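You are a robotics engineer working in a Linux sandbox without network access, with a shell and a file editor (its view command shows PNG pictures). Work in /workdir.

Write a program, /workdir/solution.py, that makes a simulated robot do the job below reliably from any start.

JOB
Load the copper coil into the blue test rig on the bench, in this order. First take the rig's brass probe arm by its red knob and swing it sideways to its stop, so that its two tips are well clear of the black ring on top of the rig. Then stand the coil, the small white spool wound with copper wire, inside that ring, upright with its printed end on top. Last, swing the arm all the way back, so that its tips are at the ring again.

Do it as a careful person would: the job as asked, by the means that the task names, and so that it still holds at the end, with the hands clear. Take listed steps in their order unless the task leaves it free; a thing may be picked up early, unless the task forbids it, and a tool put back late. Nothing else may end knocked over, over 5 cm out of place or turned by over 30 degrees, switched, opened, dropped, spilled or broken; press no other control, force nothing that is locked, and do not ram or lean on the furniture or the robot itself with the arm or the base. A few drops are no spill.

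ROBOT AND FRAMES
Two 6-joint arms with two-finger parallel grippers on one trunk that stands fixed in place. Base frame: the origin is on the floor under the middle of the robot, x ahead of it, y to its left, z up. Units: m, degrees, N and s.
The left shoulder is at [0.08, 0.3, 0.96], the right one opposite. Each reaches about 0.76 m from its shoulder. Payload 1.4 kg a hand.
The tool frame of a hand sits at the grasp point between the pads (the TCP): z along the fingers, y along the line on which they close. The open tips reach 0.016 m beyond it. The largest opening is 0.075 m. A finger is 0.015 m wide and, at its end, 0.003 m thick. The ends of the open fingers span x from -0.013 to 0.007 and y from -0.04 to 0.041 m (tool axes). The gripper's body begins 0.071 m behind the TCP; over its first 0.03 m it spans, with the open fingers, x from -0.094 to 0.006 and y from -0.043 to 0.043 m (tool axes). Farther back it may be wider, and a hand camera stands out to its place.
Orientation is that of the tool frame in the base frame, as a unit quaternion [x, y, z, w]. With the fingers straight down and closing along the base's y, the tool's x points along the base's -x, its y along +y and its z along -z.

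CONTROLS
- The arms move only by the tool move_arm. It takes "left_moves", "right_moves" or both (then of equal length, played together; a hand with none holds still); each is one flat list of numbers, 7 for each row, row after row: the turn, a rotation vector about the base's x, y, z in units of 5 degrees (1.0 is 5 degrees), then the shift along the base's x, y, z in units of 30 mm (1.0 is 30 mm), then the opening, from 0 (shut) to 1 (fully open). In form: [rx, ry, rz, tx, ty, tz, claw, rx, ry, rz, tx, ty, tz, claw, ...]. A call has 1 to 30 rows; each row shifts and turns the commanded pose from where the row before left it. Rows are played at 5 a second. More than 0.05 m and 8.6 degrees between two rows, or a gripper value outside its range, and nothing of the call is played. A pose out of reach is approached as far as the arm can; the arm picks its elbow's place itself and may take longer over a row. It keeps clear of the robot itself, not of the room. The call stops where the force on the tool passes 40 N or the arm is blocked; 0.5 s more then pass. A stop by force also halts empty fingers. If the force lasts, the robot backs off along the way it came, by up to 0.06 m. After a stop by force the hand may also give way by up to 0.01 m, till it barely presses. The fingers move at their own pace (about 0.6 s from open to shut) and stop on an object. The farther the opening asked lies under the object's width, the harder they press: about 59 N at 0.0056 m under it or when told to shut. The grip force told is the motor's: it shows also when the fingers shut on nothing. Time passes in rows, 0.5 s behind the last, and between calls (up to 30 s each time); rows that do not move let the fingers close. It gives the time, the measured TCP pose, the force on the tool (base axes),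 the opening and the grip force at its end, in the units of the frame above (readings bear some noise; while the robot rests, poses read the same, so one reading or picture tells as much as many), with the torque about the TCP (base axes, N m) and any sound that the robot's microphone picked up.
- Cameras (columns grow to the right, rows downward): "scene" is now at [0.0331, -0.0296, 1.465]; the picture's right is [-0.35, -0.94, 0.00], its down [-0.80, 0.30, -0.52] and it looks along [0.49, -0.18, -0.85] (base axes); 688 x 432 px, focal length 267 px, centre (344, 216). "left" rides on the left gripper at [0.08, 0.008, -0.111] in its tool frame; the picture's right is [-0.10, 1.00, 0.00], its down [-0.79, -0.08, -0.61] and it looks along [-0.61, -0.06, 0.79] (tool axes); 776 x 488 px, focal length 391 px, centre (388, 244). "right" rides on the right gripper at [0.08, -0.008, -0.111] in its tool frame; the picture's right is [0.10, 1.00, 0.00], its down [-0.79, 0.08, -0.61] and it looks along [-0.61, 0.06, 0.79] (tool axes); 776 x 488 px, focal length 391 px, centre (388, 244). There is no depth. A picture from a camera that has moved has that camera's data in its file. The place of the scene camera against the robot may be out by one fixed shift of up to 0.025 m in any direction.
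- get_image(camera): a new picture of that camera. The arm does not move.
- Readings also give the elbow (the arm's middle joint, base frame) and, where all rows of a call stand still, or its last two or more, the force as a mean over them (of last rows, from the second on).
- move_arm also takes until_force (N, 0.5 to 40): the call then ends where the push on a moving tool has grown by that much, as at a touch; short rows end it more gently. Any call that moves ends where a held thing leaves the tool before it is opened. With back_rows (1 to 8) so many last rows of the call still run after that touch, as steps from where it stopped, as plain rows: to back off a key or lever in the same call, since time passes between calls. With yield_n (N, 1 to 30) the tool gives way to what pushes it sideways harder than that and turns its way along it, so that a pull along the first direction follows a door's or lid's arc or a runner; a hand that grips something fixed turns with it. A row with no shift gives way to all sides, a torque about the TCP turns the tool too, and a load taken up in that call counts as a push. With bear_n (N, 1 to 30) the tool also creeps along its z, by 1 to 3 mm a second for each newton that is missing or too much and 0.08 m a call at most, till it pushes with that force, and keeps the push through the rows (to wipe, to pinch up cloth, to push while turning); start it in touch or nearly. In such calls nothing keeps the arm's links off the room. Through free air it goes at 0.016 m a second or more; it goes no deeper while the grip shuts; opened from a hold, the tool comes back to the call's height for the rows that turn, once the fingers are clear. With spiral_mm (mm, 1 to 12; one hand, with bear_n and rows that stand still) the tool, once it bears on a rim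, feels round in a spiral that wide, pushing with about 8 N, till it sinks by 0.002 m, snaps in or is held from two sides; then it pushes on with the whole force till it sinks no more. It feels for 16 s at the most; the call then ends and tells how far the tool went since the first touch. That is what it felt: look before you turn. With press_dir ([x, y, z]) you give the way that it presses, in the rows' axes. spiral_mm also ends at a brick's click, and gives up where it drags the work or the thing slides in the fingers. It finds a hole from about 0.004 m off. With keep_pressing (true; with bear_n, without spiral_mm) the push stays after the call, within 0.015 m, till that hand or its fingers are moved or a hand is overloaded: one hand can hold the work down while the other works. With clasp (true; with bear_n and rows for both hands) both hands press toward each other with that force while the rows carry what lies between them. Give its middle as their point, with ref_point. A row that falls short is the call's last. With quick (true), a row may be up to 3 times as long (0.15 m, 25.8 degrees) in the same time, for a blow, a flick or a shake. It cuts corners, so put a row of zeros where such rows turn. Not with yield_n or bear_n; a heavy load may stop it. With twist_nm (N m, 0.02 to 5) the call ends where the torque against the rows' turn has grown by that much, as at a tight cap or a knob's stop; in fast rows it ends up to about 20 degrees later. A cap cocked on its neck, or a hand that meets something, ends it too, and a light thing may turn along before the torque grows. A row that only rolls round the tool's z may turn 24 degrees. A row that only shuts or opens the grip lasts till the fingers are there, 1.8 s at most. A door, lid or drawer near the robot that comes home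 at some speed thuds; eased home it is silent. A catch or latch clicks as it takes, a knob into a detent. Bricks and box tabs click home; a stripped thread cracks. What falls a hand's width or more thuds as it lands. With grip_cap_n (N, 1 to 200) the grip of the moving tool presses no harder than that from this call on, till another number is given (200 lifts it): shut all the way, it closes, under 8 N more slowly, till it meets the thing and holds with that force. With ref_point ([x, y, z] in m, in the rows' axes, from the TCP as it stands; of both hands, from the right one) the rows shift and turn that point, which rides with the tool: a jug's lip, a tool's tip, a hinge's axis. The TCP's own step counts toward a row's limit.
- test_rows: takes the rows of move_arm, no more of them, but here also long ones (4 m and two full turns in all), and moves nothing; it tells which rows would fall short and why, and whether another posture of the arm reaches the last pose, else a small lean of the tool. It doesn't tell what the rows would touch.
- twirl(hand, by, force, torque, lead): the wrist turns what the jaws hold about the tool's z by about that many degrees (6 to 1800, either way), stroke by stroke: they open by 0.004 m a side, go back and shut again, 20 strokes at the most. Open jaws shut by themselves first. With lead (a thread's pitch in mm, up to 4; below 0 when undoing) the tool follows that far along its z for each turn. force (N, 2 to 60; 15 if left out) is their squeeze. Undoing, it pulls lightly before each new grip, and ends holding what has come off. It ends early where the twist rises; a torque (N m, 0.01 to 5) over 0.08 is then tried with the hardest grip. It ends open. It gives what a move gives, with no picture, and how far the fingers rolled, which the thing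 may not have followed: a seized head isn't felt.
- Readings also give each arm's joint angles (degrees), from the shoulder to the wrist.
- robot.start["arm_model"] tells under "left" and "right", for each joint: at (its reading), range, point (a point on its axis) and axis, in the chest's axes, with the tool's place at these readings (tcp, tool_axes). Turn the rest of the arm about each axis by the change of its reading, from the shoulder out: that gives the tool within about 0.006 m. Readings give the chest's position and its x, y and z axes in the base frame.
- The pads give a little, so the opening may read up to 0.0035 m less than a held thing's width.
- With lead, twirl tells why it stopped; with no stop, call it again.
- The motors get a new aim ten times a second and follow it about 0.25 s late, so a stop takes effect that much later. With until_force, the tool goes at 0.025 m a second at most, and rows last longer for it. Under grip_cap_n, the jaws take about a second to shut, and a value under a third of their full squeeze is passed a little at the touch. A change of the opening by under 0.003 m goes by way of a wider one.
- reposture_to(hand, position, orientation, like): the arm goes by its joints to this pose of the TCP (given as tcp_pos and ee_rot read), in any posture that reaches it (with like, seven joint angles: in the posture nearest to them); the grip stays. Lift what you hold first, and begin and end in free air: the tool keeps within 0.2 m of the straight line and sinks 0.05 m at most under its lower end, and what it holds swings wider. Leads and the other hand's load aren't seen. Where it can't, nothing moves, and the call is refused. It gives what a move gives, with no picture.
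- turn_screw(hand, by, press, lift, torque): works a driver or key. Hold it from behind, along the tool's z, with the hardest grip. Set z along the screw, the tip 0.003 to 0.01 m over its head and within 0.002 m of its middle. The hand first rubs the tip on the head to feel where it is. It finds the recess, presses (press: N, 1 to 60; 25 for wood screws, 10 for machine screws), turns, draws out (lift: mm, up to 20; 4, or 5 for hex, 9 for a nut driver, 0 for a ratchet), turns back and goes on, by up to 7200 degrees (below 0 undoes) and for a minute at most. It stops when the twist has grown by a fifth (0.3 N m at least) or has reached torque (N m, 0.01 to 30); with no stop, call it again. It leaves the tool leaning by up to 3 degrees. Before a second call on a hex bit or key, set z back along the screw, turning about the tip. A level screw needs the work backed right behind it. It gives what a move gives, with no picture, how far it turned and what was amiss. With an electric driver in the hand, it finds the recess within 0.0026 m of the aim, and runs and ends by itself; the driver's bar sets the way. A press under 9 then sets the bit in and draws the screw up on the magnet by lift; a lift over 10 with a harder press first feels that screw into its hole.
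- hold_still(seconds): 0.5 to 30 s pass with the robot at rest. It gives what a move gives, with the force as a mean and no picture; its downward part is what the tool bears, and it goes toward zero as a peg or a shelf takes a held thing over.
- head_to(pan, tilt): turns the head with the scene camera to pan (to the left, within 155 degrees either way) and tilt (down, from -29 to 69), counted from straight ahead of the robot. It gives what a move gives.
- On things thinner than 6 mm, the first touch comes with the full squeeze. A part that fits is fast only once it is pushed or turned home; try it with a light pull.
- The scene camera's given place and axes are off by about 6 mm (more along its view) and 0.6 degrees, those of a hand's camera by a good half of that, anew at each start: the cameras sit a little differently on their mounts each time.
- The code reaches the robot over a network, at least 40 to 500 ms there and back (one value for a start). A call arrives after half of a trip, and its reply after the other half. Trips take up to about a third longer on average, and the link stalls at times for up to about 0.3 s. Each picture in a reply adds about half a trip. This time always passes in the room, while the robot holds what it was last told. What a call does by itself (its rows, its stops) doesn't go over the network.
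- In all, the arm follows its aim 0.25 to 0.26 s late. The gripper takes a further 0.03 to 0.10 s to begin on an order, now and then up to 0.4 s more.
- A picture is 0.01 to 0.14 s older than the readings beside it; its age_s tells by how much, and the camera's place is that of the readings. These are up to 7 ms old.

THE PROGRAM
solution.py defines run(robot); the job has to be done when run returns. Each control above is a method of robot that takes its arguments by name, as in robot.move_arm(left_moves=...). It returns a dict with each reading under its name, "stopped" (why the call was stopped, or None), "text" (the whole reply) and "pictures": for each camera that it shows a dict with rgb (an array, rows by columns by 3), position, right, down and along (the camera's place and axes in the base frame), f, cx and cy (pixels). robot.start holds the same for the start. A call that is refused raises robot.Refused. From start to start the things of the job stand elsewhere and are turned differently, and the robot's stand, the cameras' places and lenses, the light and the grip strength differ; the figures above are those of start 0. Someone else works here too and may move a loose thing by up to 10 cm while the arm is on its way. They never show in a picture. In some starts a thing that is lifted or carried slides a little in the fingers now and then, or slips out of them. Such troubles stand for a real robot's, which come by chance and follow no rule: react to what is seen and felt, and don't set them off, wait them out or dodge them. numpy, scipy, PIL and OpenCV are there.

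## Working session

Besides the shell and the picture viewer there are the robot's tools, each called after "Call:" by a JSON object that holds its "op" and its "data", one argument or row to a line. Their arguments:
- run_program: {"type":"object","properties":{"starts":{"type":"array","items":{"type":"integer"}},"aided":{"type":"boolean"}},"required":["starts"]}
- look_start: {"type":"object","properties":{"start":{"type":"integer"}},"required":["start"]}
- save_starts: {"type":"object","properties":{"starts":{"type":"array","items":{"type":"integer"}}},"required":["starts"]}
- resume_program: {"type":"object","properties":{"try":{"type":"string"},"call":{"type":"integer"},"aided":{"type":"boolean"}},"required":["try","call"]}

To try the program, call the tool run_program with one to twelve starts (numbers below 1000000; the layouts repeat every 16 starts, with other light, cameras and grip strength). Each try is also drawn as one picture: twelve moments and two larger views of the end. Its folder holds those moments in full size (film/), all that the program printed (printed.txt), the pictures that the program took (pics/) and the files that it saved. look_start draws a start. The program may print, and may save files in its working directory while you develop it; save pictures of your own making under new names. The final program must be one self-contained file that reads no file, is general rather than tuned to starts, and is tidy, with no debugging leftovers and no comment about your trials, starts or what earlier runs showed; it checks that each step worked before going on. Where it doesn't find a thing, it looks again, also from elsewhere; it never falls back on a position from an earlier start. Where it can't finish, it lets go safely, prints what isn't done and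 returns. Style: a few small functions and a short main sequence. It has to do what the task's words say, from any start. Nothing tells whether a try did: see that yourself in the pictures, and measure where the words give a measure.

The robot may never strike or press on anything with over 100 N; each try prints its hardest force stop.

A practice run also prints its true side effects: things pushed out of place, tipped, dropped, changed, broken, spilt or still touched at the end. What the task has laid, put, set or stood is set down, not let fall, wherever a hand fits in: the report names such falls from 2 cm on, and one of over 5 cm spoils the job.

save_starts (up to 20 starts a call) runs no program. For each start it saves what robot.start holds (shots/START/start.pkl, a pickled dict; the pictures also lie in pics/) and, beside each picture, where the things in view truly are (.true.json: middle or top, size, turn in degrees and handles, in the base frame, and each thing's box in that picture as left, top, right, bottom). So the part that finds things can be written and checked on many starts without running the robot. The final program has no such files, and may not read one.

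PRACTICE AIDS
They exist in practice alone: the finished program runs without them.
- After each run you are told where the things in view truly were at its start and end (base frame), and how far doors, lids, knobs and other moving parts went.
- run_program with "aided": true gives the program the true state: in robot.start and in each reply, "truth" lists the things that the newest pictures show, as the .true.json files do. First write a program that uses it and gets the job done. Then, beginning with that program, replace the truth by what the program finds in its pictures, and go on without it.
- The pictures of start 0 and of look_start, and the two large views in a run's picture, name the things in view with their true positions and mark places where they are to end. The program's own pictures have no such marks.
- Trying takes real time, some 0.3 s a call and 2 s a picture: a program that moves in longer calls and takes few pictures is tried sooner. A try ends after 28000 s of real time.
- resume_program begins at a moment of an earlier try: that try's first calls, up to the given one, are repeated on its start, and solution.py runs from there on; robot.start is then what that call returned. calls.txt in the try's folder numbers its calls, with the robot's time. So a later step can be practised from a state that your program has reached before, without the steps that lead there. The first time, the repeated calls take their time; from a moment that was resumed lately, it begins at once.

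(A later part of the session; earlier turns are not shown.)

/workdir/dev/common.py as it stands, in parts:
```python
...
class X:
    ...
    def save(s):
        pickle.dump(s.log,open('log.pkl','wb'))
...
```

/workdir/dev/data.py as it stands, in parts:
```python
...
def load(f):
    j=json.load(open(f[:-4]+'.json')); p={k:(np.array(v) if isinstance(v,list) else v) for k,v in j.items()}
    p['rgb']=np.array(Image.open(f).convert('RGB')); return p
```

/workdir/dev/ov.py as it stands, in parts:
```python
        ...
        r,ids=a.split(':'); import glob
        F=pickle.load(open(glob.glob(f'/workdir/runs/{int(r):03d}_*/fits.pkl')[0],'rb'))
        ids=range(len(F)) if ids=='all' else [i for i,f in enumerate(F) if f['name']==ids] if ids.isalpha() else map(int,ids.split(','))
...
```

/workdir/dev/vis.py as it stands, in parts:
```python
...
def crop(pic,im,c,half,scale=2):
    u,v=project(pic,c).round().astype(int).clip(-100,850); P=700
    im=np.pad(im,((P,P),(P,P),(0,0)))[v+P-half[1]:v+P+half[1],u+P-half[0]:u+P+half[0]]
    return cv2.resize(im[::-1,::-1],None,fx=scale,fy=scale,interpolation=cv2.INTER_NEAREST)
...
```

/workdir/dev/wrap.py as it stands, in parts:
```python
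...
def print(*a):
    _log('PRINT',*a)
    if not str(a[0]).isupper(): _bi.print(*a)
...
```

```bash
cd /workdir; sed -n '/PEAK coil/,$p' runs/008_start9/dev.txt | grep -v "PEAK ring" | sed 's/ arm -0.0//; s/ | coil/ |/' | cut -c1-150 | head -90; grep -h -A0 "INK" runs/008_start*/dev.txt
```

```text
   PEAK coil at=[368, -134, 888] score=0.99 second=0.27 | [360, -136, 874] tilt 0 yaw -141.0
28 t=44.5 r n=9 p=[335, -134, 1028] yaw=1 lean=30 F=[-4, -5, -4] w=0.075 | [360, -136, 874] tilt 0 yaw -141.0
29 t=45.7 r n=2 p=[339, -136, 986] yaw=-0 lean=26 F=[1, 2, 2] w=0.075 | [360, -136, 874] tilt 0 yaw -141.0
   FIT coil #5 at=[362, -138, 878] d=[-6, -4, 4] tilt=[-1, -1] score=0.28 | [360, -136, 874] tilt 0 yaw -141.0
PRINT INK 0.012442277219617241 0.016591303 225.6396109992187
31 t=49.6 r n=10 p=[360, -137, 940] yaw=32 lean=44 F=[5, 3, 3] w=0.075 | [402, -168, 874] tilt 0 yaw -137.0
   FIT coil #6 at=[403, -92, 878] d=[41, 46, 0] tilt=[-1, 12] score=0.19 | [410, -174, 874] tilt 0 yaw -136.0
33 t=52.0 r n=2 p=[360, -137, 939] yaw=32 lean=44 F=[2, 1, 0] w=0.0682 | [410, -174, 874] tilt 0 yaw -136.0
34 t=53.5 r n=4 p=[336, -150, 1026] yaw=32 lean=44 F=[0, 0, -4] w=0.0682 | [410, -174, 874] tilt 0 yaw -136.0
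35 t=55.9 r n=8 p=[331, -360, 1123] yaw=-0 lean=51 F=[-2, 2, -4] w=0.075 | [410, -174, 874] tilt 0 yaw -136.0
PRINT Trying again: the hand camera does not see the coil.
   PEAK coil at=[414, -170, 888] score=0.93 second=0.30 | [410, -174, 874] tilt 0 yaw -136.0
38 t=60.4 r n=8 p=[382, -173, 1025] yaw=1 lean=30 F=[-5, -3, -5] w=0.075 | [410, -174, 874] tilt 0 yaw -136.0
39 t=61.6 r n=2 p=[386, -167, 990] yaw=-0 lean=25 F=[-1, -1, 0] w=0.075 | [410, -174, 874] tilt 0 yaw -136.0
   FIT coil #7 at=[410, -175, 880] d=[-4, -5, 6] tilt=[-1, 0] score=0.31 | [410, -174, 874] tilt 0 yaw -136.0
PRINT INK 0.012712826082453953 0.016814904 230.13221398902144
41 t=65.4 r n=11 p=[405, -175, 941] yaw=36 lean=44 F=[-1, 1, 1] w=0.075 | [410, -174, 874] tilt 0 yaw -136.0
42 t=66.4 r n=1 p=[408, -175, 944] yaw=36 lean=45 F=[2, 3, -3] w=0.075 | [410, -174, 874] tilt 0 yaw -136.0
   FIT coil #8 at=[414, -175, 876] d=[5, -1, -4] tilt=[-1, -2] score=0.27 | [410, -174, 874] tilt 0 yaw -136.0
44 t=68.2 r n=1 p=[414, -177, 935] yaw=36 lean=47 F=[0, 1, 3] w=0.075 | [410, -174, 874] tilt 0 yaw -136.0
45 t=69.2 r n=1 p=[412, -177, 927] yaw=36 lean=45 F=[-2, 0, 0] w=0.075 | [410, -174, 874] tilt 0 yaw -136.0
   FIT coil #9 at=[414, -174, 875] d=[-1, 1, -1] tilt=[-1, -2] score=0.42 | [410, -174, 874] tilt 0 yaw -136.0
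47 t=71.2 r n=1 p=[412, -176, 917] yaw=36 lean=45 F=[0, 0, 2] w=0.075 | [410, -174, 874] tilt 0 yaw -136.0
   FIT coil #10 at=[414, -173, 875] d=[0, 1, 0] tilt=[-1, -2] score=0.44 | [410, -174, 874] tilt 0 yaw -136.0
49 t=73.2 r n=2 p=[420, -173, 915] yaw=36 lean=49 F=[-2, 0, 7] w=0.0748 | [410, -174, 874] tilt 0 yaw -136.0
50 t=74.4 r n=2 p=[422, -172, 914] yaw=36 lean=49 F=[-10, -1, 17] w=0.0748 | [410, -174, 874] tilt 0 yaw -136.0
51 t=75.6 r n=2 p=[424, -168, 910] yaw=37 lean=49 F=[-4, 0, 9] w=0.0748 | [410, -174, 874] tilt 0 yaw -136.0
52 t=76.8 r n=2 p=[423, -168, 909] yaw=37 lean=48 F=[-3, 3, 10] w=0.0748 | [410, -174, 874] tilt 0 yaw -136.0
53 t=78.5 r n=2 p=[421, -169, 906] yaw=37 lean=48 F=[0, 4, 11] w=0.0673 | [410, -174, 874] tilt 0 yaw -136.0
54 t=80.3 r n=5 p=[344, -210, 980] yaw=34 lean=35 F=[0, 2, -3] w=0.0677 | [410, -174, 874] tilt 0 yaw -136.0
55 t=81.7 r n=3 p=[390, -193, 1030] yaw=37 lean=48 F=[-5, -2, -4] w=0.0677 | [410, -174, 874] tilt 0 yaw -136.0
56 t=83.9 r n=7 p=[336, -361, 1125] yaw=0 lean=50 F=[-1, 1, -5] w=0.0746 | [410, -174, 874] tilt 0 yaw -136.0
PRINT Trying again: the right hand does not get to its place.
   PEAK coil at=[414, -170, 888] score=0.93 second=0.28 | [410, -174, 874] tilt 0 yaw -136.0
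59 t=88.3 r n=8 p=[382, -167, 1022] yaw=0 lean=30 F=[-3, -4, -3] w=0.0746 | [410, -174, 874] tilt 0 yaw -136.0
60 t=89.5 r n=2 p=[384, -169, 990] yaw=-0 lean=25 F=[1, 1, 2] w=0.0746 | [410, -174, 874] tilt 0 yaw -136.0
   FIT coil #11 at=[410, -176, 880] d=[-4, -6, 6] tilt=[-1, 0] score=0.33 | [410, -174, 874] tilt 0 yaw -136.0
PRINT INK 0.012065335714920482 0.0165484 229.97242698346312
62 t=93.3 r n=11 p=[408, -179, 939] yaw=38 lean=44 F=[4, 2, 2] w=0.0746 | [410, -174, 874] tilt 0 yaw -136.0
63 t=94.3 r n=1 p=[408, -178, 945] yaw=39 lean=45 F=[2, 1, -2] w=0.0746 | [410, -174, 874] tilt 0 yaw -136.0
   FIT coil #12 at=[414, -175, 876] d=[5, 1, -4] tilt=[0, -1] score=0.29 | [410, -174, 874] tilt 0 yaw -136.0
65 t=96.1 r n=1 p=[412, -177, 935] yaw=39 lean=46 F=[0, 0, 2] w=0.0746 | [410, -174, 874] tilt 0 yaw -136.0
66 t=97.1 r n=1 p=[412, -176, 926] yaw=39 lean=45 F=[0, 0, 4] w=0.0746 | [410, -174, 874] tilt 0 yaw -136.0
   FIT coil #13 at=[414, -174, 875] d=[-1, 1, -1] tilt=[0, -1] score=0.44 | [410, -174, 874] tilt 0 yaw -136.0
68 t=98.9 r n=1 p=[411, -176, 917] yaw=39 lean=45 F=[0, 1, 2] w=0.0746 | [410, -174, 874] tilt 0 yaw -136.0
   FIT coil #14 at=[414, -174, 875] d=[0, 0, 0] tilt=[0, -2] score=0.43 | [410, -174, 874] tilt 0 yaw -136.0
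70 t=100.8 r n=2 p=[417, -173, 911] yaw=39 lean=48 F=[-1, 1, 6] w=0.0745 | [410, -174, 874] tilt 0 yaw -136.0
71 t=102.0 r n=2 p=[417, -172, 908] yaw=40 lean=48 F=[-4, 1, 7] w=0.0745 | [410, -174, 874] tilt 0 yaw -136.0
72 t=103.2 r n=2 p=[417, -172, 908] yaw=39 lean=47 F=[-3, 2, 7] w=0.0743 | [410, -174, 874] tilt 0 yaw -136.0
73 t=104.2 r n=1 p=[418, -172, 907] yaw=39 lean=47 F=[-6, 3, 9] w=0.0741 | [410, -174, 874] tilt 0 yaw -136.0
74 t=105.9 r n=2 p=[416, -173, 903] yaw=39 lean=46 F=[-3, 2, 9] w=0.0673 | [410, -174, 874] tilt 0 yaw -136.0
75 t=107.7 r n=5 p=[365, -209, 994] yaw=37 lean=39 F=[0, 1, -2] w=0.0677 | [410, -174, 874] tilt 0 yaw -136.0
76 t=108.9 r n=2 p=[385, -199, 1028] yaw=39 lean=45 F=[-2, -1, -4] w=0.0677 | [410, -174, 874] tilt 0 yaw -136.0
77 t=111.1 r n=7 p=[333, -360, 1124] yaw=1 lean=51 F=[-1, 2, -5] w=0.0746 | [410, -174, 874] tilt 0 yaw -136.0
PRINT Trying again: the right hand does not get to its place.
   PEAK coil at=[414, -170, 888] score=0.93 second=0.28 | [410, -174, 874] tilt 0 yaw -136.0
80 t=115.5 r n=8 p=[381, -172, 1028] yaw=-0 lean=30 F=[-1, -2, 0] w=0.0746 | [410, -174, 874] tilt 0 yaw -136.0
81 t=116.7 r n=2 p=[386, -169, 987] yaw=-0 lean=25 F=[-1, 1, 2] w=0.0746 | [410, -174, 874] tilt 0 yaw -136.0
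   FIT coil #15 at=[409, -176, 881] d=[-5, -6, 7] tilt=[-1, 0] score=0.32 | [410, -174, 874] tilt 0 yaw -136.0
PRINT INK 0.012285480978946174 0.016293835 230.648510304654
83 t=120.6 r n=11 p=[406, -175, 943] yaw=39 lean=45 F=[0, 1, 0] w=0.0746 | [410, -174, 874] tilt 0 yaw -136.0
   FIT coil #16 at=[415, -175, 876] d=[5, 1, -5] tilt=[0, -2] score=0.30 | [410, -174, 874] tilt 0 yaw -136.0
85 t=122.4 r n=1 p=[413, -178, 929] yaw=39 lean=46 F=[0, 2, 2] w=0.0746 | [410, -174, 874] tilt 0 yaw -136.0
   FIT coil #17 at=[414, -174, 875] d=[-1, 0, 0] tilt=[-1, -2] score=0.41 | [410, -174, 874] tilt 0 yaw -136.0
87 t=124.2 r n=1 p=[411, -177, 916] yaw=39 lean=45 F=[-1, 1, 0] w=0.0746 | [410, -174, 874] tilt 0 yaw -136.0
   FIT coil #18 at=[414, -174, 875] d=[0, 1, -1] tilt=[-1, -2] score=0.43 | [410, -174, 874] tilt 0 yaw -136.0
89 t=126.1 r n=2 p=[417, -174, 911] yaw=39 lean=47 F=[-1, -1, 4] w=0.0745 | [410, -174, 874] tilt 0 yaw -136.0
90 t=127.3 r n=1 p=[418, -172, 908] yaw=39 lean=48 F=[0, 0, 5] w=0.0745 | [410, -174, 874] tilt 0 yaw -136.0
91 t=128.3 r n=1 p=[418, -173, 907] yaw=39 lean=48 F=[-1, 0, 7] w=0.0745 | [410, -174, 874] tilt 0 yaw -136.0
92 t=129.3 r n=1 p=[417, -173, 907] yaw=39 lean=47 F=[-2, 2, 7] w=0.0745 | [410, -174, 874] tilt 0 yaw -136.0
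93 t=130.7 r n=3 p=[434, -168, 904] yaw=39 lean=51 F=[-6, 1, 13] w=0.0743 | [410, -174, 874] tilt 0 yaw -136.0
94 t=132.1 r n=3 p=[434, -162, 898] yaw=41 lean=51 F=[-2, 5, 14] w=0.0743 | [410, -174, 874] tilt 0 yaw -136.0
95 t=133.5 r n=3 p=[433, -161, 893] yaw=42 lean=51 F=[0, 9, 18] w=0.0741 | [410, -174, 874] tilt 0 yaw -136.0
96 t=135.4 r n=3 p=[428, -171, 881] yaw=40 lean=50 F=[0, 0, 1] w=0.0746 | [410, -174, 874] tilt 0 yaw -136.0 stops so far: 1 stopped in row 3 (right h
97 t=136.8 r n=2 p=[424, -174, 877] yaw=40 lean=48 F=[0, 0, 0] w=0.0678 | [410, -174, 874] tilt 0 yaw -136.0 stops so far: 1
98 t=138.7 r n=6 p=[384, -208, 1018] yaw=39 lean=46 F=[-1, 1, -2] w=0.0678 | [410, -174, 874] tilt 0 yaw -136.0 stops so far: 1
99 t=140.9 r n=7 p=[329, -360, 1123] yaw=1 lean=50 F=[-1, 2, -5] w=0.0748 | [410, -174, 874] tilt 0 yaw -136.0 stops so far: 1
Traceback (most recent call last):
  File "solution.py", line 510, in run
    try: _run(_R(robot))
         ~~~~^^^^^^^^^^^
  File "solution.py", line 463, in run
    attempt(load_coil, hands, scene, clear)
    ~~~~~~~^^^^^^^^^^^^^^^^^^^^^^^^^^^^^^^^
  File "solution.py", line 447, in attempt
    return step(*arguments)
  File "solution.py", line 432, in load_coil
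    pick_coil(hand, coil, clutter, lean)
    ~~~~~~~~~^^^^^^^^^^^^^^^^^^^^^^^^^^^
  File "solution.py", line 399, in pick_coil
PRINT INK 0.007815043703854082 0.010539585 91.38771201206022
--
PRINT INK 0.013626613143144324 0.018524207 -64.08882586062973
--
PRINT INK 0.009145646126549254 0.01244797 188.12657363874547
--
PRINT INK 0.006801212798447109 0.009508687 157.397418402667
--
PRINT INK 0.007855310766326631 0.009955225 187.34257046353906
--
PRINT INK 0.012442277219617241 0.016591303 225.6396109992187
--
PRINT INK 0.012712826082453953 0.016814904 230.13221398902144
--
PRINT INK 0.012065335714920482 0.0165484 229.97242698346312
--
PRINT INK 0.012285480978946174 0.016293835 230.648510304654
```

View /workdir/runs/008_start9/film.png

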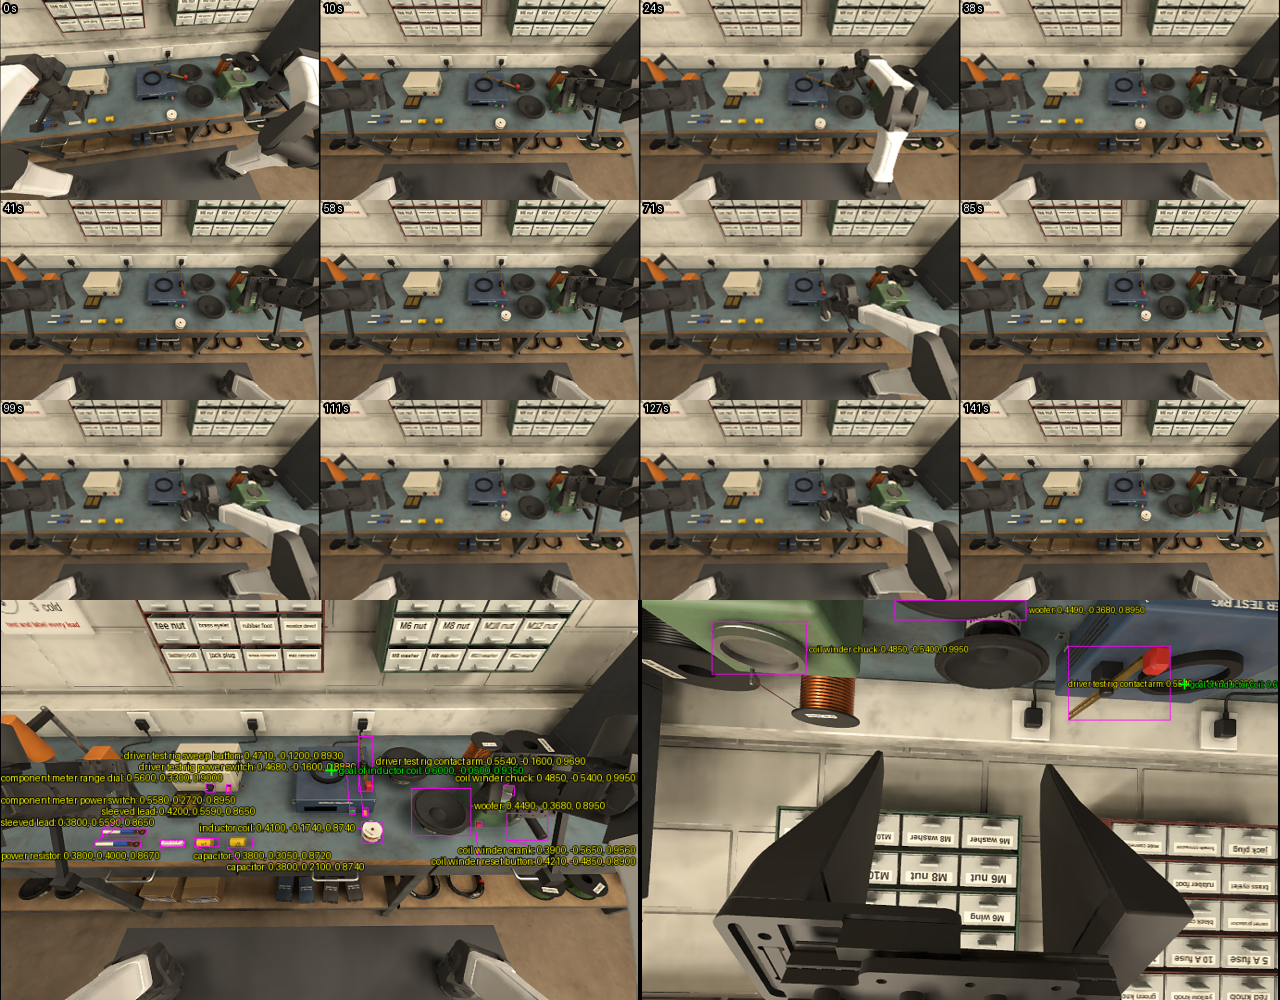

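```bash
cd /workdir; python3 - <<'E'
import pickle
L=pickle.load(open('runs/005_start0/log.pkl','rb'))
print(type(L),len(L)); print({k:(v if k not in('pic','pictures') else '..') for k,v in L[5].items()} if isinstance(L[5],dict) else L[5])
E
ls runs/005_start0/pics | grep right.png | tr '\n' ' '
```

```text
<class 'list'> 76
('pic ready', {'stopped': None, 'text': 'taken', 'time': 6.4, 'left_tcp_pos': [0.3291, 0.3614, 1.1199], 'left_ee_rot': [-0.004, 0.906, 0.0, 0.423], 'left_ft_force': [1.0, -1.1, 2.4], 'left_ft_torque': [0.02, 0.07, 0.08], 'left_grip_width': 0.075, 'left_grip_force': 0.1, 'left_joint angles': [-19.8, -27.0, 0.0, 103.9, 54.7, 75.2, -12.5], 'left_elbow': [-0.034, 0.266, 1.1951], 'right_tcp_pos': [0.3293, -0.3619, 1.1183], 'right_ee_rot': [-0.002, 0.906, 0.002, 0.424], 'right_ft_force': [2.4, -1.2, 4.2], 'right_ft_torque': [0.05, 0.11, -0.05], 'right_grip_width': 0.075, 'right_grip_force': 0.0, 'right_joint angles': [-20.3, -27.0, 0.0, 104.2, 54.5, 74.1, -13.5], 'right_elbow': [-0.0341, -0.2648, 1.195], 'chest position': [0.0, -0.0, 0.9601], 'chest axes': [[1.0, 0.0, 0.0], [0.0, 1.0, 0.0], [0.0, 0.0, 1.0]], 'head pan, tilt': [-20.5, 58.5], 'truth': [{'name': 'driver test rig contact arm', 'centre': [0.527, -0.15, 0.969], 'handles': [[0.5, -0.197, 0.978]], 'moves': 'turns', 'axis': [0.0, 0.0, 1.0], 'pivot': [0.55, -0.11, 0.96], 'now': 60.0, 'shut_open': [0.0, 60.0]}, {'name': 'inductor coil', 'centre': [0.366, 0.086, 0.874], 'size': [0.07, 0.056, 0.028], 'yaw': 83.0, 'tilt': 0, 'foot_top_z': [0.86, 0.888]}, {'name': 'driver test rig cradle', 'top': [0.55, 0.0, 0.935], 'size': [0.092, 0.092], 'yaw': -90.0}, {'name': 'coil winder chuck', 'centre': [0.435, -0.49, 0.995], 'moves': 'turns', 'axis': [0.0, 0.0, 1.0], 'pivot': [0.435, -0.49, 0.995], 'now': 0.0, 'shut_open':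 [0.0, 360.0]}, {'name': 'coil winder crank', 'centre': [0.34, -0.515, 0.956], 'handles': [[0.318, -0.515, 0.971]], 'moves': 'turns', 'axis': [1.0, 0.0, 0.0], 'pivot': [0.378, -0.515, 0.926], 'now': 0.0, 'shut_open': [0.0, 360.0]}, {'name': 'woofer', 'centre': [0.39, -0.26, 0.895], 'size': [0.162, 0.162, 0.071], 'yaw': -90.0, 'tilt': 0, 'foot_top_z': [0.86, 0.931]}, {'name': 'capacitor', 'centre': [0.33, 0.355, 0.872], 'size': [0.07, 0.024, 0.024], 'yaw': -90.0, 'tilt': 0, 'foot_top_z': [0.86, 0.884]}, {'name': 'capacitor', 'centre': [0.33, 0.26, 0.874], 'size': [0.07, 0.028, 0.028], 'yaw': -90.0, 'tilt': 0, 'foot_top_z': [0.86, 0.888]}, {'name': 'power resistor', 'centre': [0.33, 0.45, 0.867], 'size': [0.07, 0.014, 0.014], 'yaw': -90.0, 'tilt': 0, 'foot_top_z': [0.86, 0.874]}, {'name': 'component meter power switch', 'centre': [0.508, 0.322, 0.895], 'handles': [[0.505, 0.322, 0.893]], 'moves': 'turns', 'axis': [0.0, 1.0, 0.0], 'pivot': [0.52, 0.322, 0.9], 'now': -25.0, 'shut_open': [-25.0, 25.0]}, {'name': 'coil winder supply spool', 'centre': [0.6, -0.49, 0.943], 'moves': 'turns', 'axis': [0.0, 0.0, 1.0], 'pivot': [0.6, -0.49, 0.94], 'now': 0.0, 'shut_open': [0.0, 360.0]}, {'name': 'woofer', 'centre': [0.59, -0.26, 0.895], 'size': [0.162, 0.162, 0.071], 'yaw': -90.0, 'tilt': 0, 'foot_top_z': [0.86, 0.931]}, {'name': 'driver test rig power switch', 'centre': [0.418, -0.11, 0.888], 'handles': [[0.415, -0.11, 0.886]], 'moves': 'turns', 'axis': [0.0, 1.0, 0.0], 'pivot': [0.43, -0.11, 0.893], 'now': -25.0, 'shut_open': [-25.0, 25.0]}, {'name': 'sleeved lead', 'centre': [0.33, 0.609, 0.865], 'size': [0.123, 0.018, 0.009], 'yaw': -90.0, 'tilt': 0, 'foot_top_z': [0.86, 0.869]}, {'name': 'sleeved lead', 'centre': [0.37, 0.609, 0.865], 'size': [0.123, 0.018, 0.009], 'yaw': -90.0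, 'tilt': 0, 'foot_top_z': [0.86, 0.869]}, {'name': 'driver test rig sweep button', 'centre': [0.421, -0.07, 0.893], 'handles': [[0.417, -0.07, 0.893]], 'moves': 'slides', 'axis': [1.0, 0.0, 0.0], 'now': -0.0, 'shut_open': [0.0, 0.004]}], 'pictures': {'right': {'position': array([ 0.193 , -0.3704,  1.127 ]), 'right': array([-0.0694,  0.9949, -0.0728]), 'down': array([0.0331, 0.0752, 0.9967]), 'along': array([ 0.9971,  0.0668, -0.0382]), 'f': 391.4, 'cx': 388.0, 'cy': 244.0, 'age_s': 0.019, 'rgb': array([[[ 50,  59,  61],
        [ 49,  60,  59],
        [ 46,  57,  57],
        ...,
        [ 84,  97, 115],
        [ 84,  99, 116],
        [ 88,  99, 117]],

       [[ 43,  54,  55],
        [ 46,  56,  56],
        [ 47,  56,  56],
        ...,
        [ 86, 100, 116],
        [ 88, 103, 119],
        [ 89, 103, 119]],

       [[ 44,  54,  55],
        [ 46,  55,  55],
        [ 47,  56,  56],
        ...,
        [ 87, 102, 119],
        [ 90, 104, 121],
        [ 89, 104, 120]],

       ...,

       [[ 67,  58,  50],
        [ 66,  57,  49],
        [ 64,  55,  48],
        ...,
        [178, 180, 170],
        [173, 175, 165],
        [176, 180, 171]],

       [[ 65,  54,  47],
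        [ 64,  53,  46],
        [ 61,  50,  44],
        ...,
        [124, 126, 118],
        [122, 124, 117],
        [166, 169, 161]],

       [[ 66,  55,  45],
        [ 67,  56,  47],
        [ 64,  52,  46],
        ...,
        [ 38,  40,  35],
        [ 36,  39,  34],
        [ 65,  68,  62]]], shape=(488, 776, 3), dtype=uint8)}}, 'arm_model': {'left': {'at': [0.24, 4.82, 0.0, 87.43, 87.76, 90.47, -0.34], 'range': [[-148.0, 173.0], [-88.0, 118.0], [0.0, 0.0], [2.0, 175.0], [-88.0, 88.0], [2.0, 178.0], [-118.0, 118.0]], 'point': [[0.06, 0.3, -0.0409], [0.08, 0.2999, 0.0], [0.08, 0.2999, 0.0], [0.1022, 0.2998, 0.2631], [0.3493, 0.2987, 0.3134], [0.3888, 0.2986, 0.2394], [0.3493, 0.2991, 0.2041]], 'axis': [[0.0, 0.0, -1.0], [0.0042, 1.0, 0.0], [0.0, 0.0, 0.0], [0.0042, 1.0, 0.0], [0.0042, 1.0, 0.0], [1.0, -0.0042, -0.0002], [0.0001, -0.0081, 1.0]], 'slides': [False, False, False, False, False, False, False], 'tcp': [0.3053, 0.3006, 0.0731], 'tool_axes': [[-1.0, 0.0102, 0.0002], [0.0102, 0.9999, 0.0081], [-0.0001, 0.0081, -1.0]]}, 'right': {'at': [-36.19, 1.34, 0.0, 90.78, 87.64, 89.71, -35.97], 'range': [[-148.0, 173.0], [-88.0, 118.0], [0.0, 0.0], [2.0, 175.0], [-88.0, 88.0], [2.0, 178.0], [-118.0, 118.0]], 'point': [[0.06, -0.3, -0.0409], [0.0762, -0.3118, 0.0], [0.0762, -0.3118, 0.0], [0.0811, -0.3154, 0.2639], [0.2805, -0.4613, 0.3148], [0.3126, -0.4849, 0.241], [0.281, -0.4615, 0.2055]], 'axis': [[0.0, 0.0, 1.0], [0.5905, 0.807, 0.0], [0.0, 0.0, 0.0], [0.5905, 0.807, 0.0], [0.5905, 0.807, 0.0], [-0.807, 0.5905, -0.0042], [0.0064, 0.0016, -1.0]], 'slides': [False, False, False, False, False, False, False], 'tcp': [0.2378, -0.4611, 0.0742], 'tool_axes': [[-1.0, 0.004, -0.0064], [0.004, 1.0, 0.0017], [0.0064, 0.0016, -1.0]]}}, "left joints allow a turn about the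 tool's z of": [110.0, -140.0], 'taken': '', "right joints allow a turn about the tool's z of": [140.0, -110.0]})
000_right.png 007_right.png 011_right.png 017_right.png 020_right.png 023_right.png 025_right.png 027_right.png 029_right.png 032_right.png 034_right.png 036_right.png 038_right.png 041_right.png 043_right.png 
```

```bash
cd /workdir; python3 - <<'E'
from PIL import Image, ImageDraw
import numpy as np
ims=[]
for f in ('023_right','025_right'):
    a=np.array(Image.open(f'runs/005_start0/pics/{f}.png').convert('RGB')).astype(float)
    im=Image.fromarray((255*(a/255)**0.55).astype(np.uint8)).crop((90,170,690,488)).resize((1500,795),Image.LANCZOS); d=ImageDraw.Draw(im)
    for u in range(100,690,50): d.line([((u-90)*2.5,0),((u-90)*2.5,12)],fill='yellow'); d.text(((u-90)*2.5+2,12),str(u),fill='yellow')
    for v in range(200,488,50): d.line([(0,(v-170)*2.5),(12,(v-170)*2.5)],fill='yellow'); d.text((14,(v-170)*2.5),str(v),fill='yellow')
    ims.append(np.array(im))
Image.fromarray(np.vstack(ims)).save('pics/o1.png')
E
```

```text
(no output)
```

View /workdir/pics/o1.png

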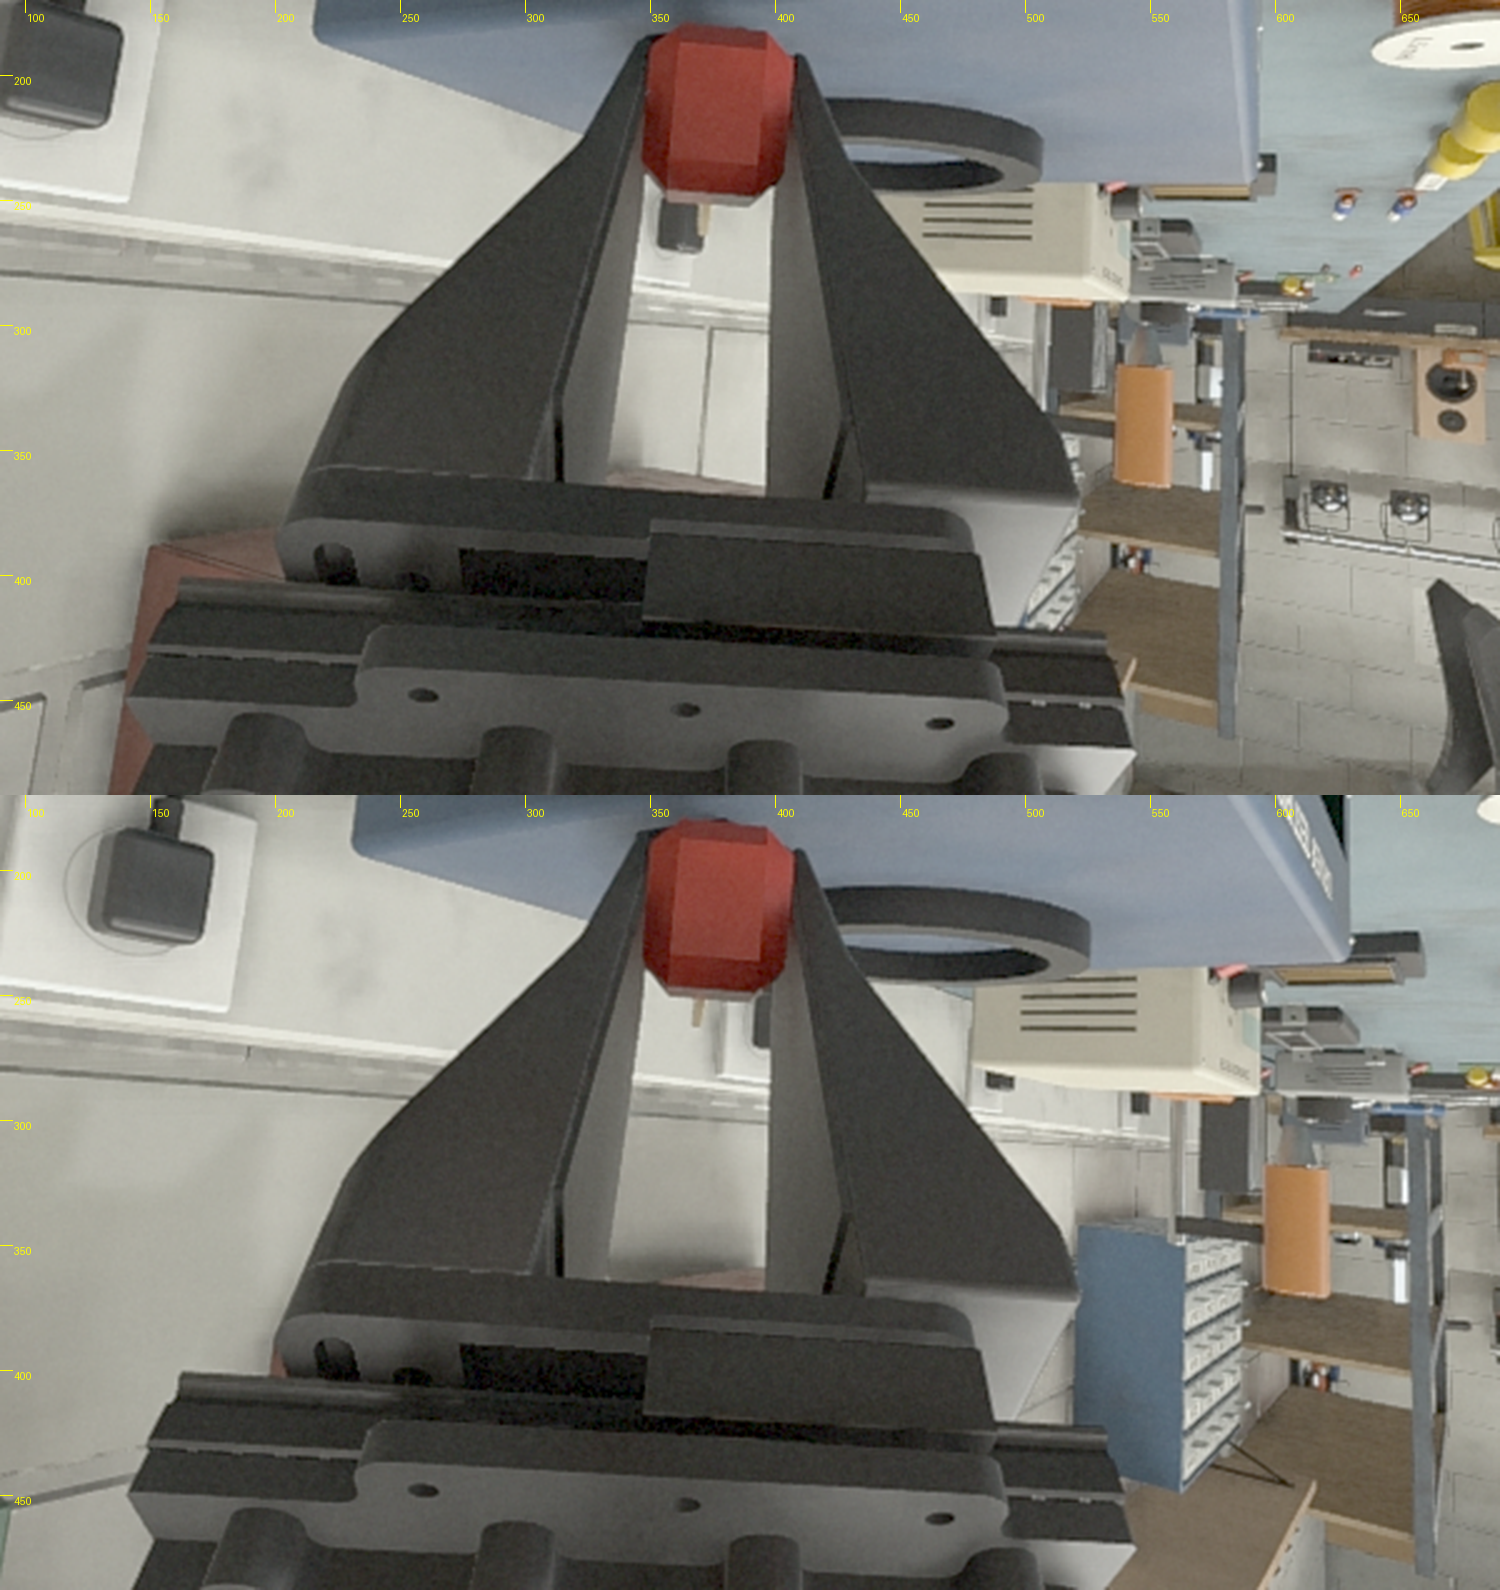

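```bash
cd /workdir; python3 - <<'E'
import numpy as np
C=np.array([.08,-.008,-.111])+[0.0016,0.0036,0.0055]*np.array([-1,1,-1])*0; r=np.array([.1,1,0]); d=np.array([-.79,.08,-.61]); a=np.array([-.61,.06,.79])
for u,v in [(408,192),(432,235),(512,343),(521,369),(436,365),(348,185),(322,228),(230,320),(215,357),(302,361),(141,447),(544,471)]:
    ray=a+r*(u-388)/391+d*(v-244)/391; t=(0.006-C[0])/ray[0]; print(u,v,((C+t*ray)*1000).round())
E
grep -v "PEAK\|ARMYAW" runs/008_start1/dev.txt | sed 's/ arm -0.0//; s/ | coil/ |/; s/ tilt 0 yaw.*//' | cut -c1-120 | sed -n '8,200p'
```

```text
408 192 [ 6.  7. 18.]
432 235 [ 6. 14. -9.]
512 343 [  6.  30. -51.]
521 369 [  6.  30. -58.]
436 365 [  6.  10. -58.]
348 185 [  6. -16.  19.]
322 228 [  6. -22. -10.]
230 320 [  6. -38. -49.]
215 357 [  6. -38. -60.]
302 361 [  6. -20. -59.]
141 447 [  6. -44. -79.]
544 471 [  6.  28. -80.]
   FIT knob #2 at=[552, -240, 965] d=[28, -10, -13] tilt=[0, 0] score=0.63 | [448, 16, 874]
13 t=16.5 r n=3 p=[545, -248, 1004] yaw=60 lean=45 F=[-12, 2, -5] w=0.075 | [448, 16, 874]
   FIT knob #3 at=[553, -239, 968] d=[1, 0, 3] tilt=[0, 1] score=0.61 | [448, 16, 874]
15 t=18.6 r n=4 p=[557, -239, 974] yaw=59 lean=45 F=[1, 0, 2] w=0.075 | [448, 16, 874]
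16 t=19.6 r n=1 p=[553, -239, 963] yaw=59 lean=45 F=[3, 0, 2] w=0.075 | [448, 16, 874]
17 t=20.6 r n=1 p=[553, -239, 963] yaw=59 lean=45 F=[1, 0, 1] w=0.075 | [448, 16, 874]
18 t=21.5 r n=1 p=[553, -240, 964] yaw=59 lean=45 F=[0, 1, -2] w=0.075 | [448, 16, 874]
   FIT knob #4 at=[556, -236, 969] d=[2, 3, 1] tilt=[1, 0] score=0.72 | [448, 16, 874]
20 t=23.2 r n=1 p=[557, -238, 973] yaw=59 lean=45 F=[8, -1, 2] w=0.075 | [448, 16, 874]
21 t=24.2 r n=1 p=[556, -237, 970] yaw=59 lean=45 F=[2, 0, 1] w=0.075 | [448, 16, 874]
   FIT knob #5 at=[555, -238, 969] d=[-1, -1, 0] tilt=[0, 1] score=0.68 | [448, 16, 874]
23 t=29.6 r n=2 p=[556, -236, 970] yaw=59 lean=45 F=[1, 0, 0] w=0.0202 | [448, 16, 874]
24 t=34.4 r n=20 p=[509, -160, 971] yaw=-2 lean=46 F=[-1, -4, 1] w=0.0202 | [448, 16, 874]
25 t=36.0 r n=4 p=[509, -159, 971] yaw=-3 lean=46 F=[-3, -7, 0] w=0.0203 | [448, 16, 874]
26 t=37.5 r n=2 p=[505, -136, 973] yaw=-1 lean=45 F=[-2, -1, 0] w=0.0749 | [448, 16, 874]
27 t=38.7 r n=2 p=[491, -134, 1022] yaw=-0 lean=45 F=[0, 0, -3] w=0.0749 | [448, 16, 874]
28 t=41.4 r n=10 p=[329, -362, 1124] yaw=-1 lean=50 F=[3, 1, -1] w=0.0749 | [448, 16, 874]
33 t=48.9 r n=14 p=[428, 17, 1034] yaw=1 lean=31 F=[4, 2, 3] w=0.0749 | [448, 16, 874]
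34 t=50.1 r n=2 p=[427, 21, 987] yaw=0 lean=26 F=[3, 5, 3] w=0.0749 | [448, 16, 874]
   FIT coil #6 at=[451, 5, 877] d=[-7, -13, 3] tilt=[-3, 0] score=0.41 | [448, 16, 874]
PRINT INK 0.013626613143144324 0.018524207 -64.08882586062973
36 t=53.0 r n=6 p=[449, 6, 929] yaw=-7 lean=45 F=[5, 4, 0] w=0.0749 | [448, 16, 874]
37 t=53.9 r n=1 p=[448, 5, 943] yaw=-7 lean=47 F=[0, -3, -1] w=0.0749 | [448, 16, 874]
   FIT coil #7 at=[451, 9, 874] d=[0, 4, -3] tilt=[-3, 0] score=0.33 | [448, 16, 874]
39 t=56.0 r n=1 p=[449, 9, 938] yaw=-7 lean=48 F=[1, 0, 2] w=0.0749 | [448, 16, 874]
40 t=57.0 r n=1 p=[449, 9, 923] yaw=-7 lean=47 F=[0, -1, 2] w=0.0749 | [448, 16, 874]
   FIT coil #8 at=[452, 10, 874] d=[0, 1, 0] tilt=[-2, 0] score=0.43 | [448, 16, 874]
42 t=58.8 r n=1 p=[449, 10, 916] yaw=-6 lean=47 F=[-2, -3, 2] w=0.0749 | [448, 16, 874]
   FIT coil #9 at=[452, 11, 873] d=[1, 1, 0] tilt=[-2, 0] score=0.40 | [448, 16, 874]
44 t=60.8 r n=2 p=[450, 11, 898] yaw=-7 lean=47 F=[0, 2, 2] w=0.0749 | [448, 16, 874]
45 t=61.9 r n=2 p=[450, 12, 880] yaw=-7 lean=47 F=[2, 0, 2] w=0.0749 | [448, 16, 874]
46 t=63.7 r n=2 p=[451, 13, 880] yaw=-7 lean=47 F=[1, 1, 2] w=0.0555 | [448, 16, 874]
47 t=65.7 r n=6 p=[430, 9, 971] yaw=-6 lean=45 F=[3, 3, -3] w=0.0555 | [426, 14, 963] tilt 4 yaw -66.0
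48 t=66.8 r n=2 p=[435, 13, 996] yaw=-7 lean=47 F=[4, 6, 0] w=0.0555 | [432, 18, 989]
49 t=68.6 r n=5 p=[446, -45, 999] yaw=14 lean=47 F=[6, 6, 1] w=0.0555 | [441, -40, 995] tilt 1 yaw -45.0
50 t=70.7 r n=6 p=[545, -61, 1000] yaw=14 lean=48 F=[-8, -3, -5] w=0.0555 | [542, -58, 998] tilt 2 yaw -45.0
   FIT coil #10 at=[551, -59, 991] d=[6, 2, -2] tilt=[-3, 3] score=0.38 | [543, -58, 998] tilt 2 yaw -45.0
   FIT ring #11 at=[605, -54, 929] d=[-1, -8, -6] tilt=[-2, 1] score=0.31 | [543, -58, 998] tilt 2 yaw -45.0
52 t=74.0 r n=6 p=[600, -54, 980] yaw=14 lean=47 F=[-9, -4, -4] w=0.0555 | [597, -52, 977] tilt 1 yaw -45.0
   FIT coil #12 at=[606, -53, 971] d=[5, 1, -2] tilt=[-4, 4] score=0.44 | [597, -52, 977] tilt 1 yaw -45.0
   FIT ring #13 at=[607, -53, 927] d=[2, 2, -2] tilt=[-3, 4] score=0.06 | [597, -52, 977] tilt 1 yaw -45.0
54 t=76.3 r n=2 p=[604, -53, 973] yaw=14 lean=47 F=[0, 0, 1] w=0.0555 | [600, -50, 970] tilt 2 yaw -44.0
55 t=77.2 r n=1 p=[604, -53, 965] yaw=14 lean=47 F=[-2, -1, 0] w=0.0555 | [600, -50, 962] tilt 2 yaw -44.0
   FIT coil #14 at=[609, -51, 956] d=[5, 2, -2] tilt=[-4, 4] score=0.47 | [600, -50, 962] tilt 2 yaw -44.0
   FIT ring #15 at=[604, -53, 931] d=[-3, 0, 5] tilt=[-2, 1] score=0.07 | [600, -50, 962] tilt 2 yaw -44.0
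57 t=79.5 r n=2 p=[604, -52, 953] yaw=14 lean=47 F=[6, 3, 1] w=0.0555 | [600, -50, 950] tilt 1 yaw -44.0
58 t=80.5 r n=1 p=[600, -54, 953] yaw=14 lean=47 F=[7, 4, 1] w=0.0555 | [597, -52, 950] tilt 1 yaw -44.0
59 t=81.7 r n=2 p=[600, -53, 952] yaw=14 lean=47 F=[0, 0, 0] w=0.0555 | [597, -52, 950] tilt 1 yaw -44.0
60 t=83.0 r n=2 p=[600, -53, 952] yaw=14 lean=48 F=[4, 2, 0] w=0.0685 | [597, -52, 949]
61 t=84.2 r n=2 p=[600, -53, 952] yaw=14 lean=48 F=[4, 2, 1] w=0.0685 | [597, -52, 949]
62 t=85.6 r n=3 p=[578, -61, 1024] yaw=14 lean=47 F=[-1, -1, -2] w=0.0685 | [597, -52, 949]
63 t=89.1 r n=14 p=[331, -359, 1126] yaw=-1 lean=50 F=[1, 1, -4] w=0.075 | [597, -52, 949]
68 t=95.4 r n=9 p=[460, -154, 1044] yaw=1 lean=45 F=[-7, -4, -6] w=0.075 | [597, -52, 949]
   FIT knob #16 at=[506, -165, 968] d=[0, -13, -10] tilt=[-1, 0] score=0.73 | [597, -52, 949]
70 t=97.1 r n=2 p=[500, -163, 1014] yaw=-1 lean=46 F=[0, 0, 1] w=0.075 | [597, -52, 949]
71 t=98.1 r n=1 p=[496, -165, 1003] yaw=-1 lean=45 F=[0, 0, -1] w=0.075 | [597, -52, 949]
   FIT knob #17 at=[508, -165, 968] d=[2, 1, 0] tilt=[-1, 1] score=0.59 | [597, -52, 949]
73 t=100.2 r n=4 p=[508, -165, 972] yaw=-0 lean=46 F=[0, 0, 2] w=0.075 | [597, -52, 949]
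74 t=101.2 r n=1 p=[508, -164, 966] yaw=-0 lean=45 F=[-5, -1, 0] w=0.075 | [597, -52, 949]
   FIT knob #18 at=[510, -162, 969] d=[1, 3, 1] tilt=[-1, -1] score=0.70 | [597, -52, 949]
76 t=106.7 r n=2 p=[508, -164, 965] yaw=0 lean=45 F=[-2, 0, 0] w=0.0202 | [597, -52, 949]
77 t=111.4 r n=20 p=[555, -241, 964] yaw=60 lean=45 F=[-6, 4, 0] w=0.02 | [597, -52, 949]
78 t=113.0 r n=4 p=[556, -242, 964] yaw=61 lean=45 F=[-10, 4, -1] w=0.0202 | [597, -52, 949]
79 t=114.6 r n=2 p=[563, -255, 965] yaw=59 lean=44 F=[-6, 1, -2] w=0.075 | [597, -52, 949]
80 t=116.0 r n=3 p=[556, -274, 1030] yaw=59 lean=44 F=[-8, 2, -4] w=0.075 | [597, -52, 949]
81 t=118.7 r n=10 p=[334, -361, 1119] yaw=1 lean=51 F=[2, 0, 4] w=0.075 | [597, -52, 949]
```

```bash
cd /workdir; sed -i "s#glob.glob(f'/workdir/runs/{int(r):03d}_\*/fits.pkl')\[0\]#glob.glob('/workdir/runs/%03d_start%s/fits.pkl'%(int(r.split('.')[0]),r.split('.')[1] if '.' in r else '*'))[0]#" dev/ov.py; python3 dev/ov.py pics/o1.png 8.0:ring 8.1:ring 8.4:ring 8.1:10,12,14; cat dev/kin.py
```

```text
import numpy as np, pickle
from scipy.spatial.transform import Rotation as Rot
from scipy.optimize import least_squares
d=pickle.load(open('/workdir/shots/0/start.pkl','rb'))
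M=d['arm_model']
def fk(hand,q,pts=False):
    m=M[hand]; R=np.eye(3); t=np.zeros(3); P=[]
    for a,p,ax,qq in zip(m['at'],m['point'],m['axis'],q):
        p=np.array(p); ax=np.array(ax,float)
        P.append(R@p+t+[0,0,.96])
        if not ax.any(): continue
        Rj=Rot.from_rotvec(ax/np.linalg.norm(ax)*np.radians(qq-a)).as_matrix()
        t=t+R@(p-Rj@p); R=R@Rj
    out=(R@np.array(m['tcp'])+t+[0,0,.96], R@np.array(m['tool_axes']).T)
    return out+(P,) if pts else out
def ori(yaw,lean):
    return (Rot.from_euler('z',yaw,degrees=True)*Rot.from_euler('y',180-lean,degrees=True)).as_matrix()
def ik(hand,p,R,q0=None):
    m=M[hand]; rg=np.array(m['range']); idx=[0,1,3,4,5,6]
    def f(x):
        q=np.zeros(7); q[idx]=x
        pp,RR=fk(hand,q)
        return np.r_[pp-p,0.2*Rot.from_matrix(RR@R.T).as_rotvec()]
    best=None
    for x0 in ([0,30,60,40,90,0],[20,40,50,30,90,80],[20,40,50,30,90,-80]):
        r=least_squares(f,x0,bounds=(rg[idx,0],rg[idx,1]),x_scale=50)
        if best is None or r.cost<best.cost: best=r
        if r.cost<1e-8: break
    return best.x,np.linalg.norm(best.fun)
if __name__=='__main__':
    for hand,p in (('left',[.6,0,.965]),('left',[.6,-.05,.965]),('left',[.55,-.05,.965])):
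        print(hand,p)
        for lean in (-60,-45,-30,30,40,45,50,55):
            s=''
            for yaw in range(-180,180,15):
                q,e=ik(hand,np.array(p),ori(yaw,lean))
                if e<1e-3: s+=f' {yaw}:{q[2]:.0f}'
            print('  lean',lean,s)
```

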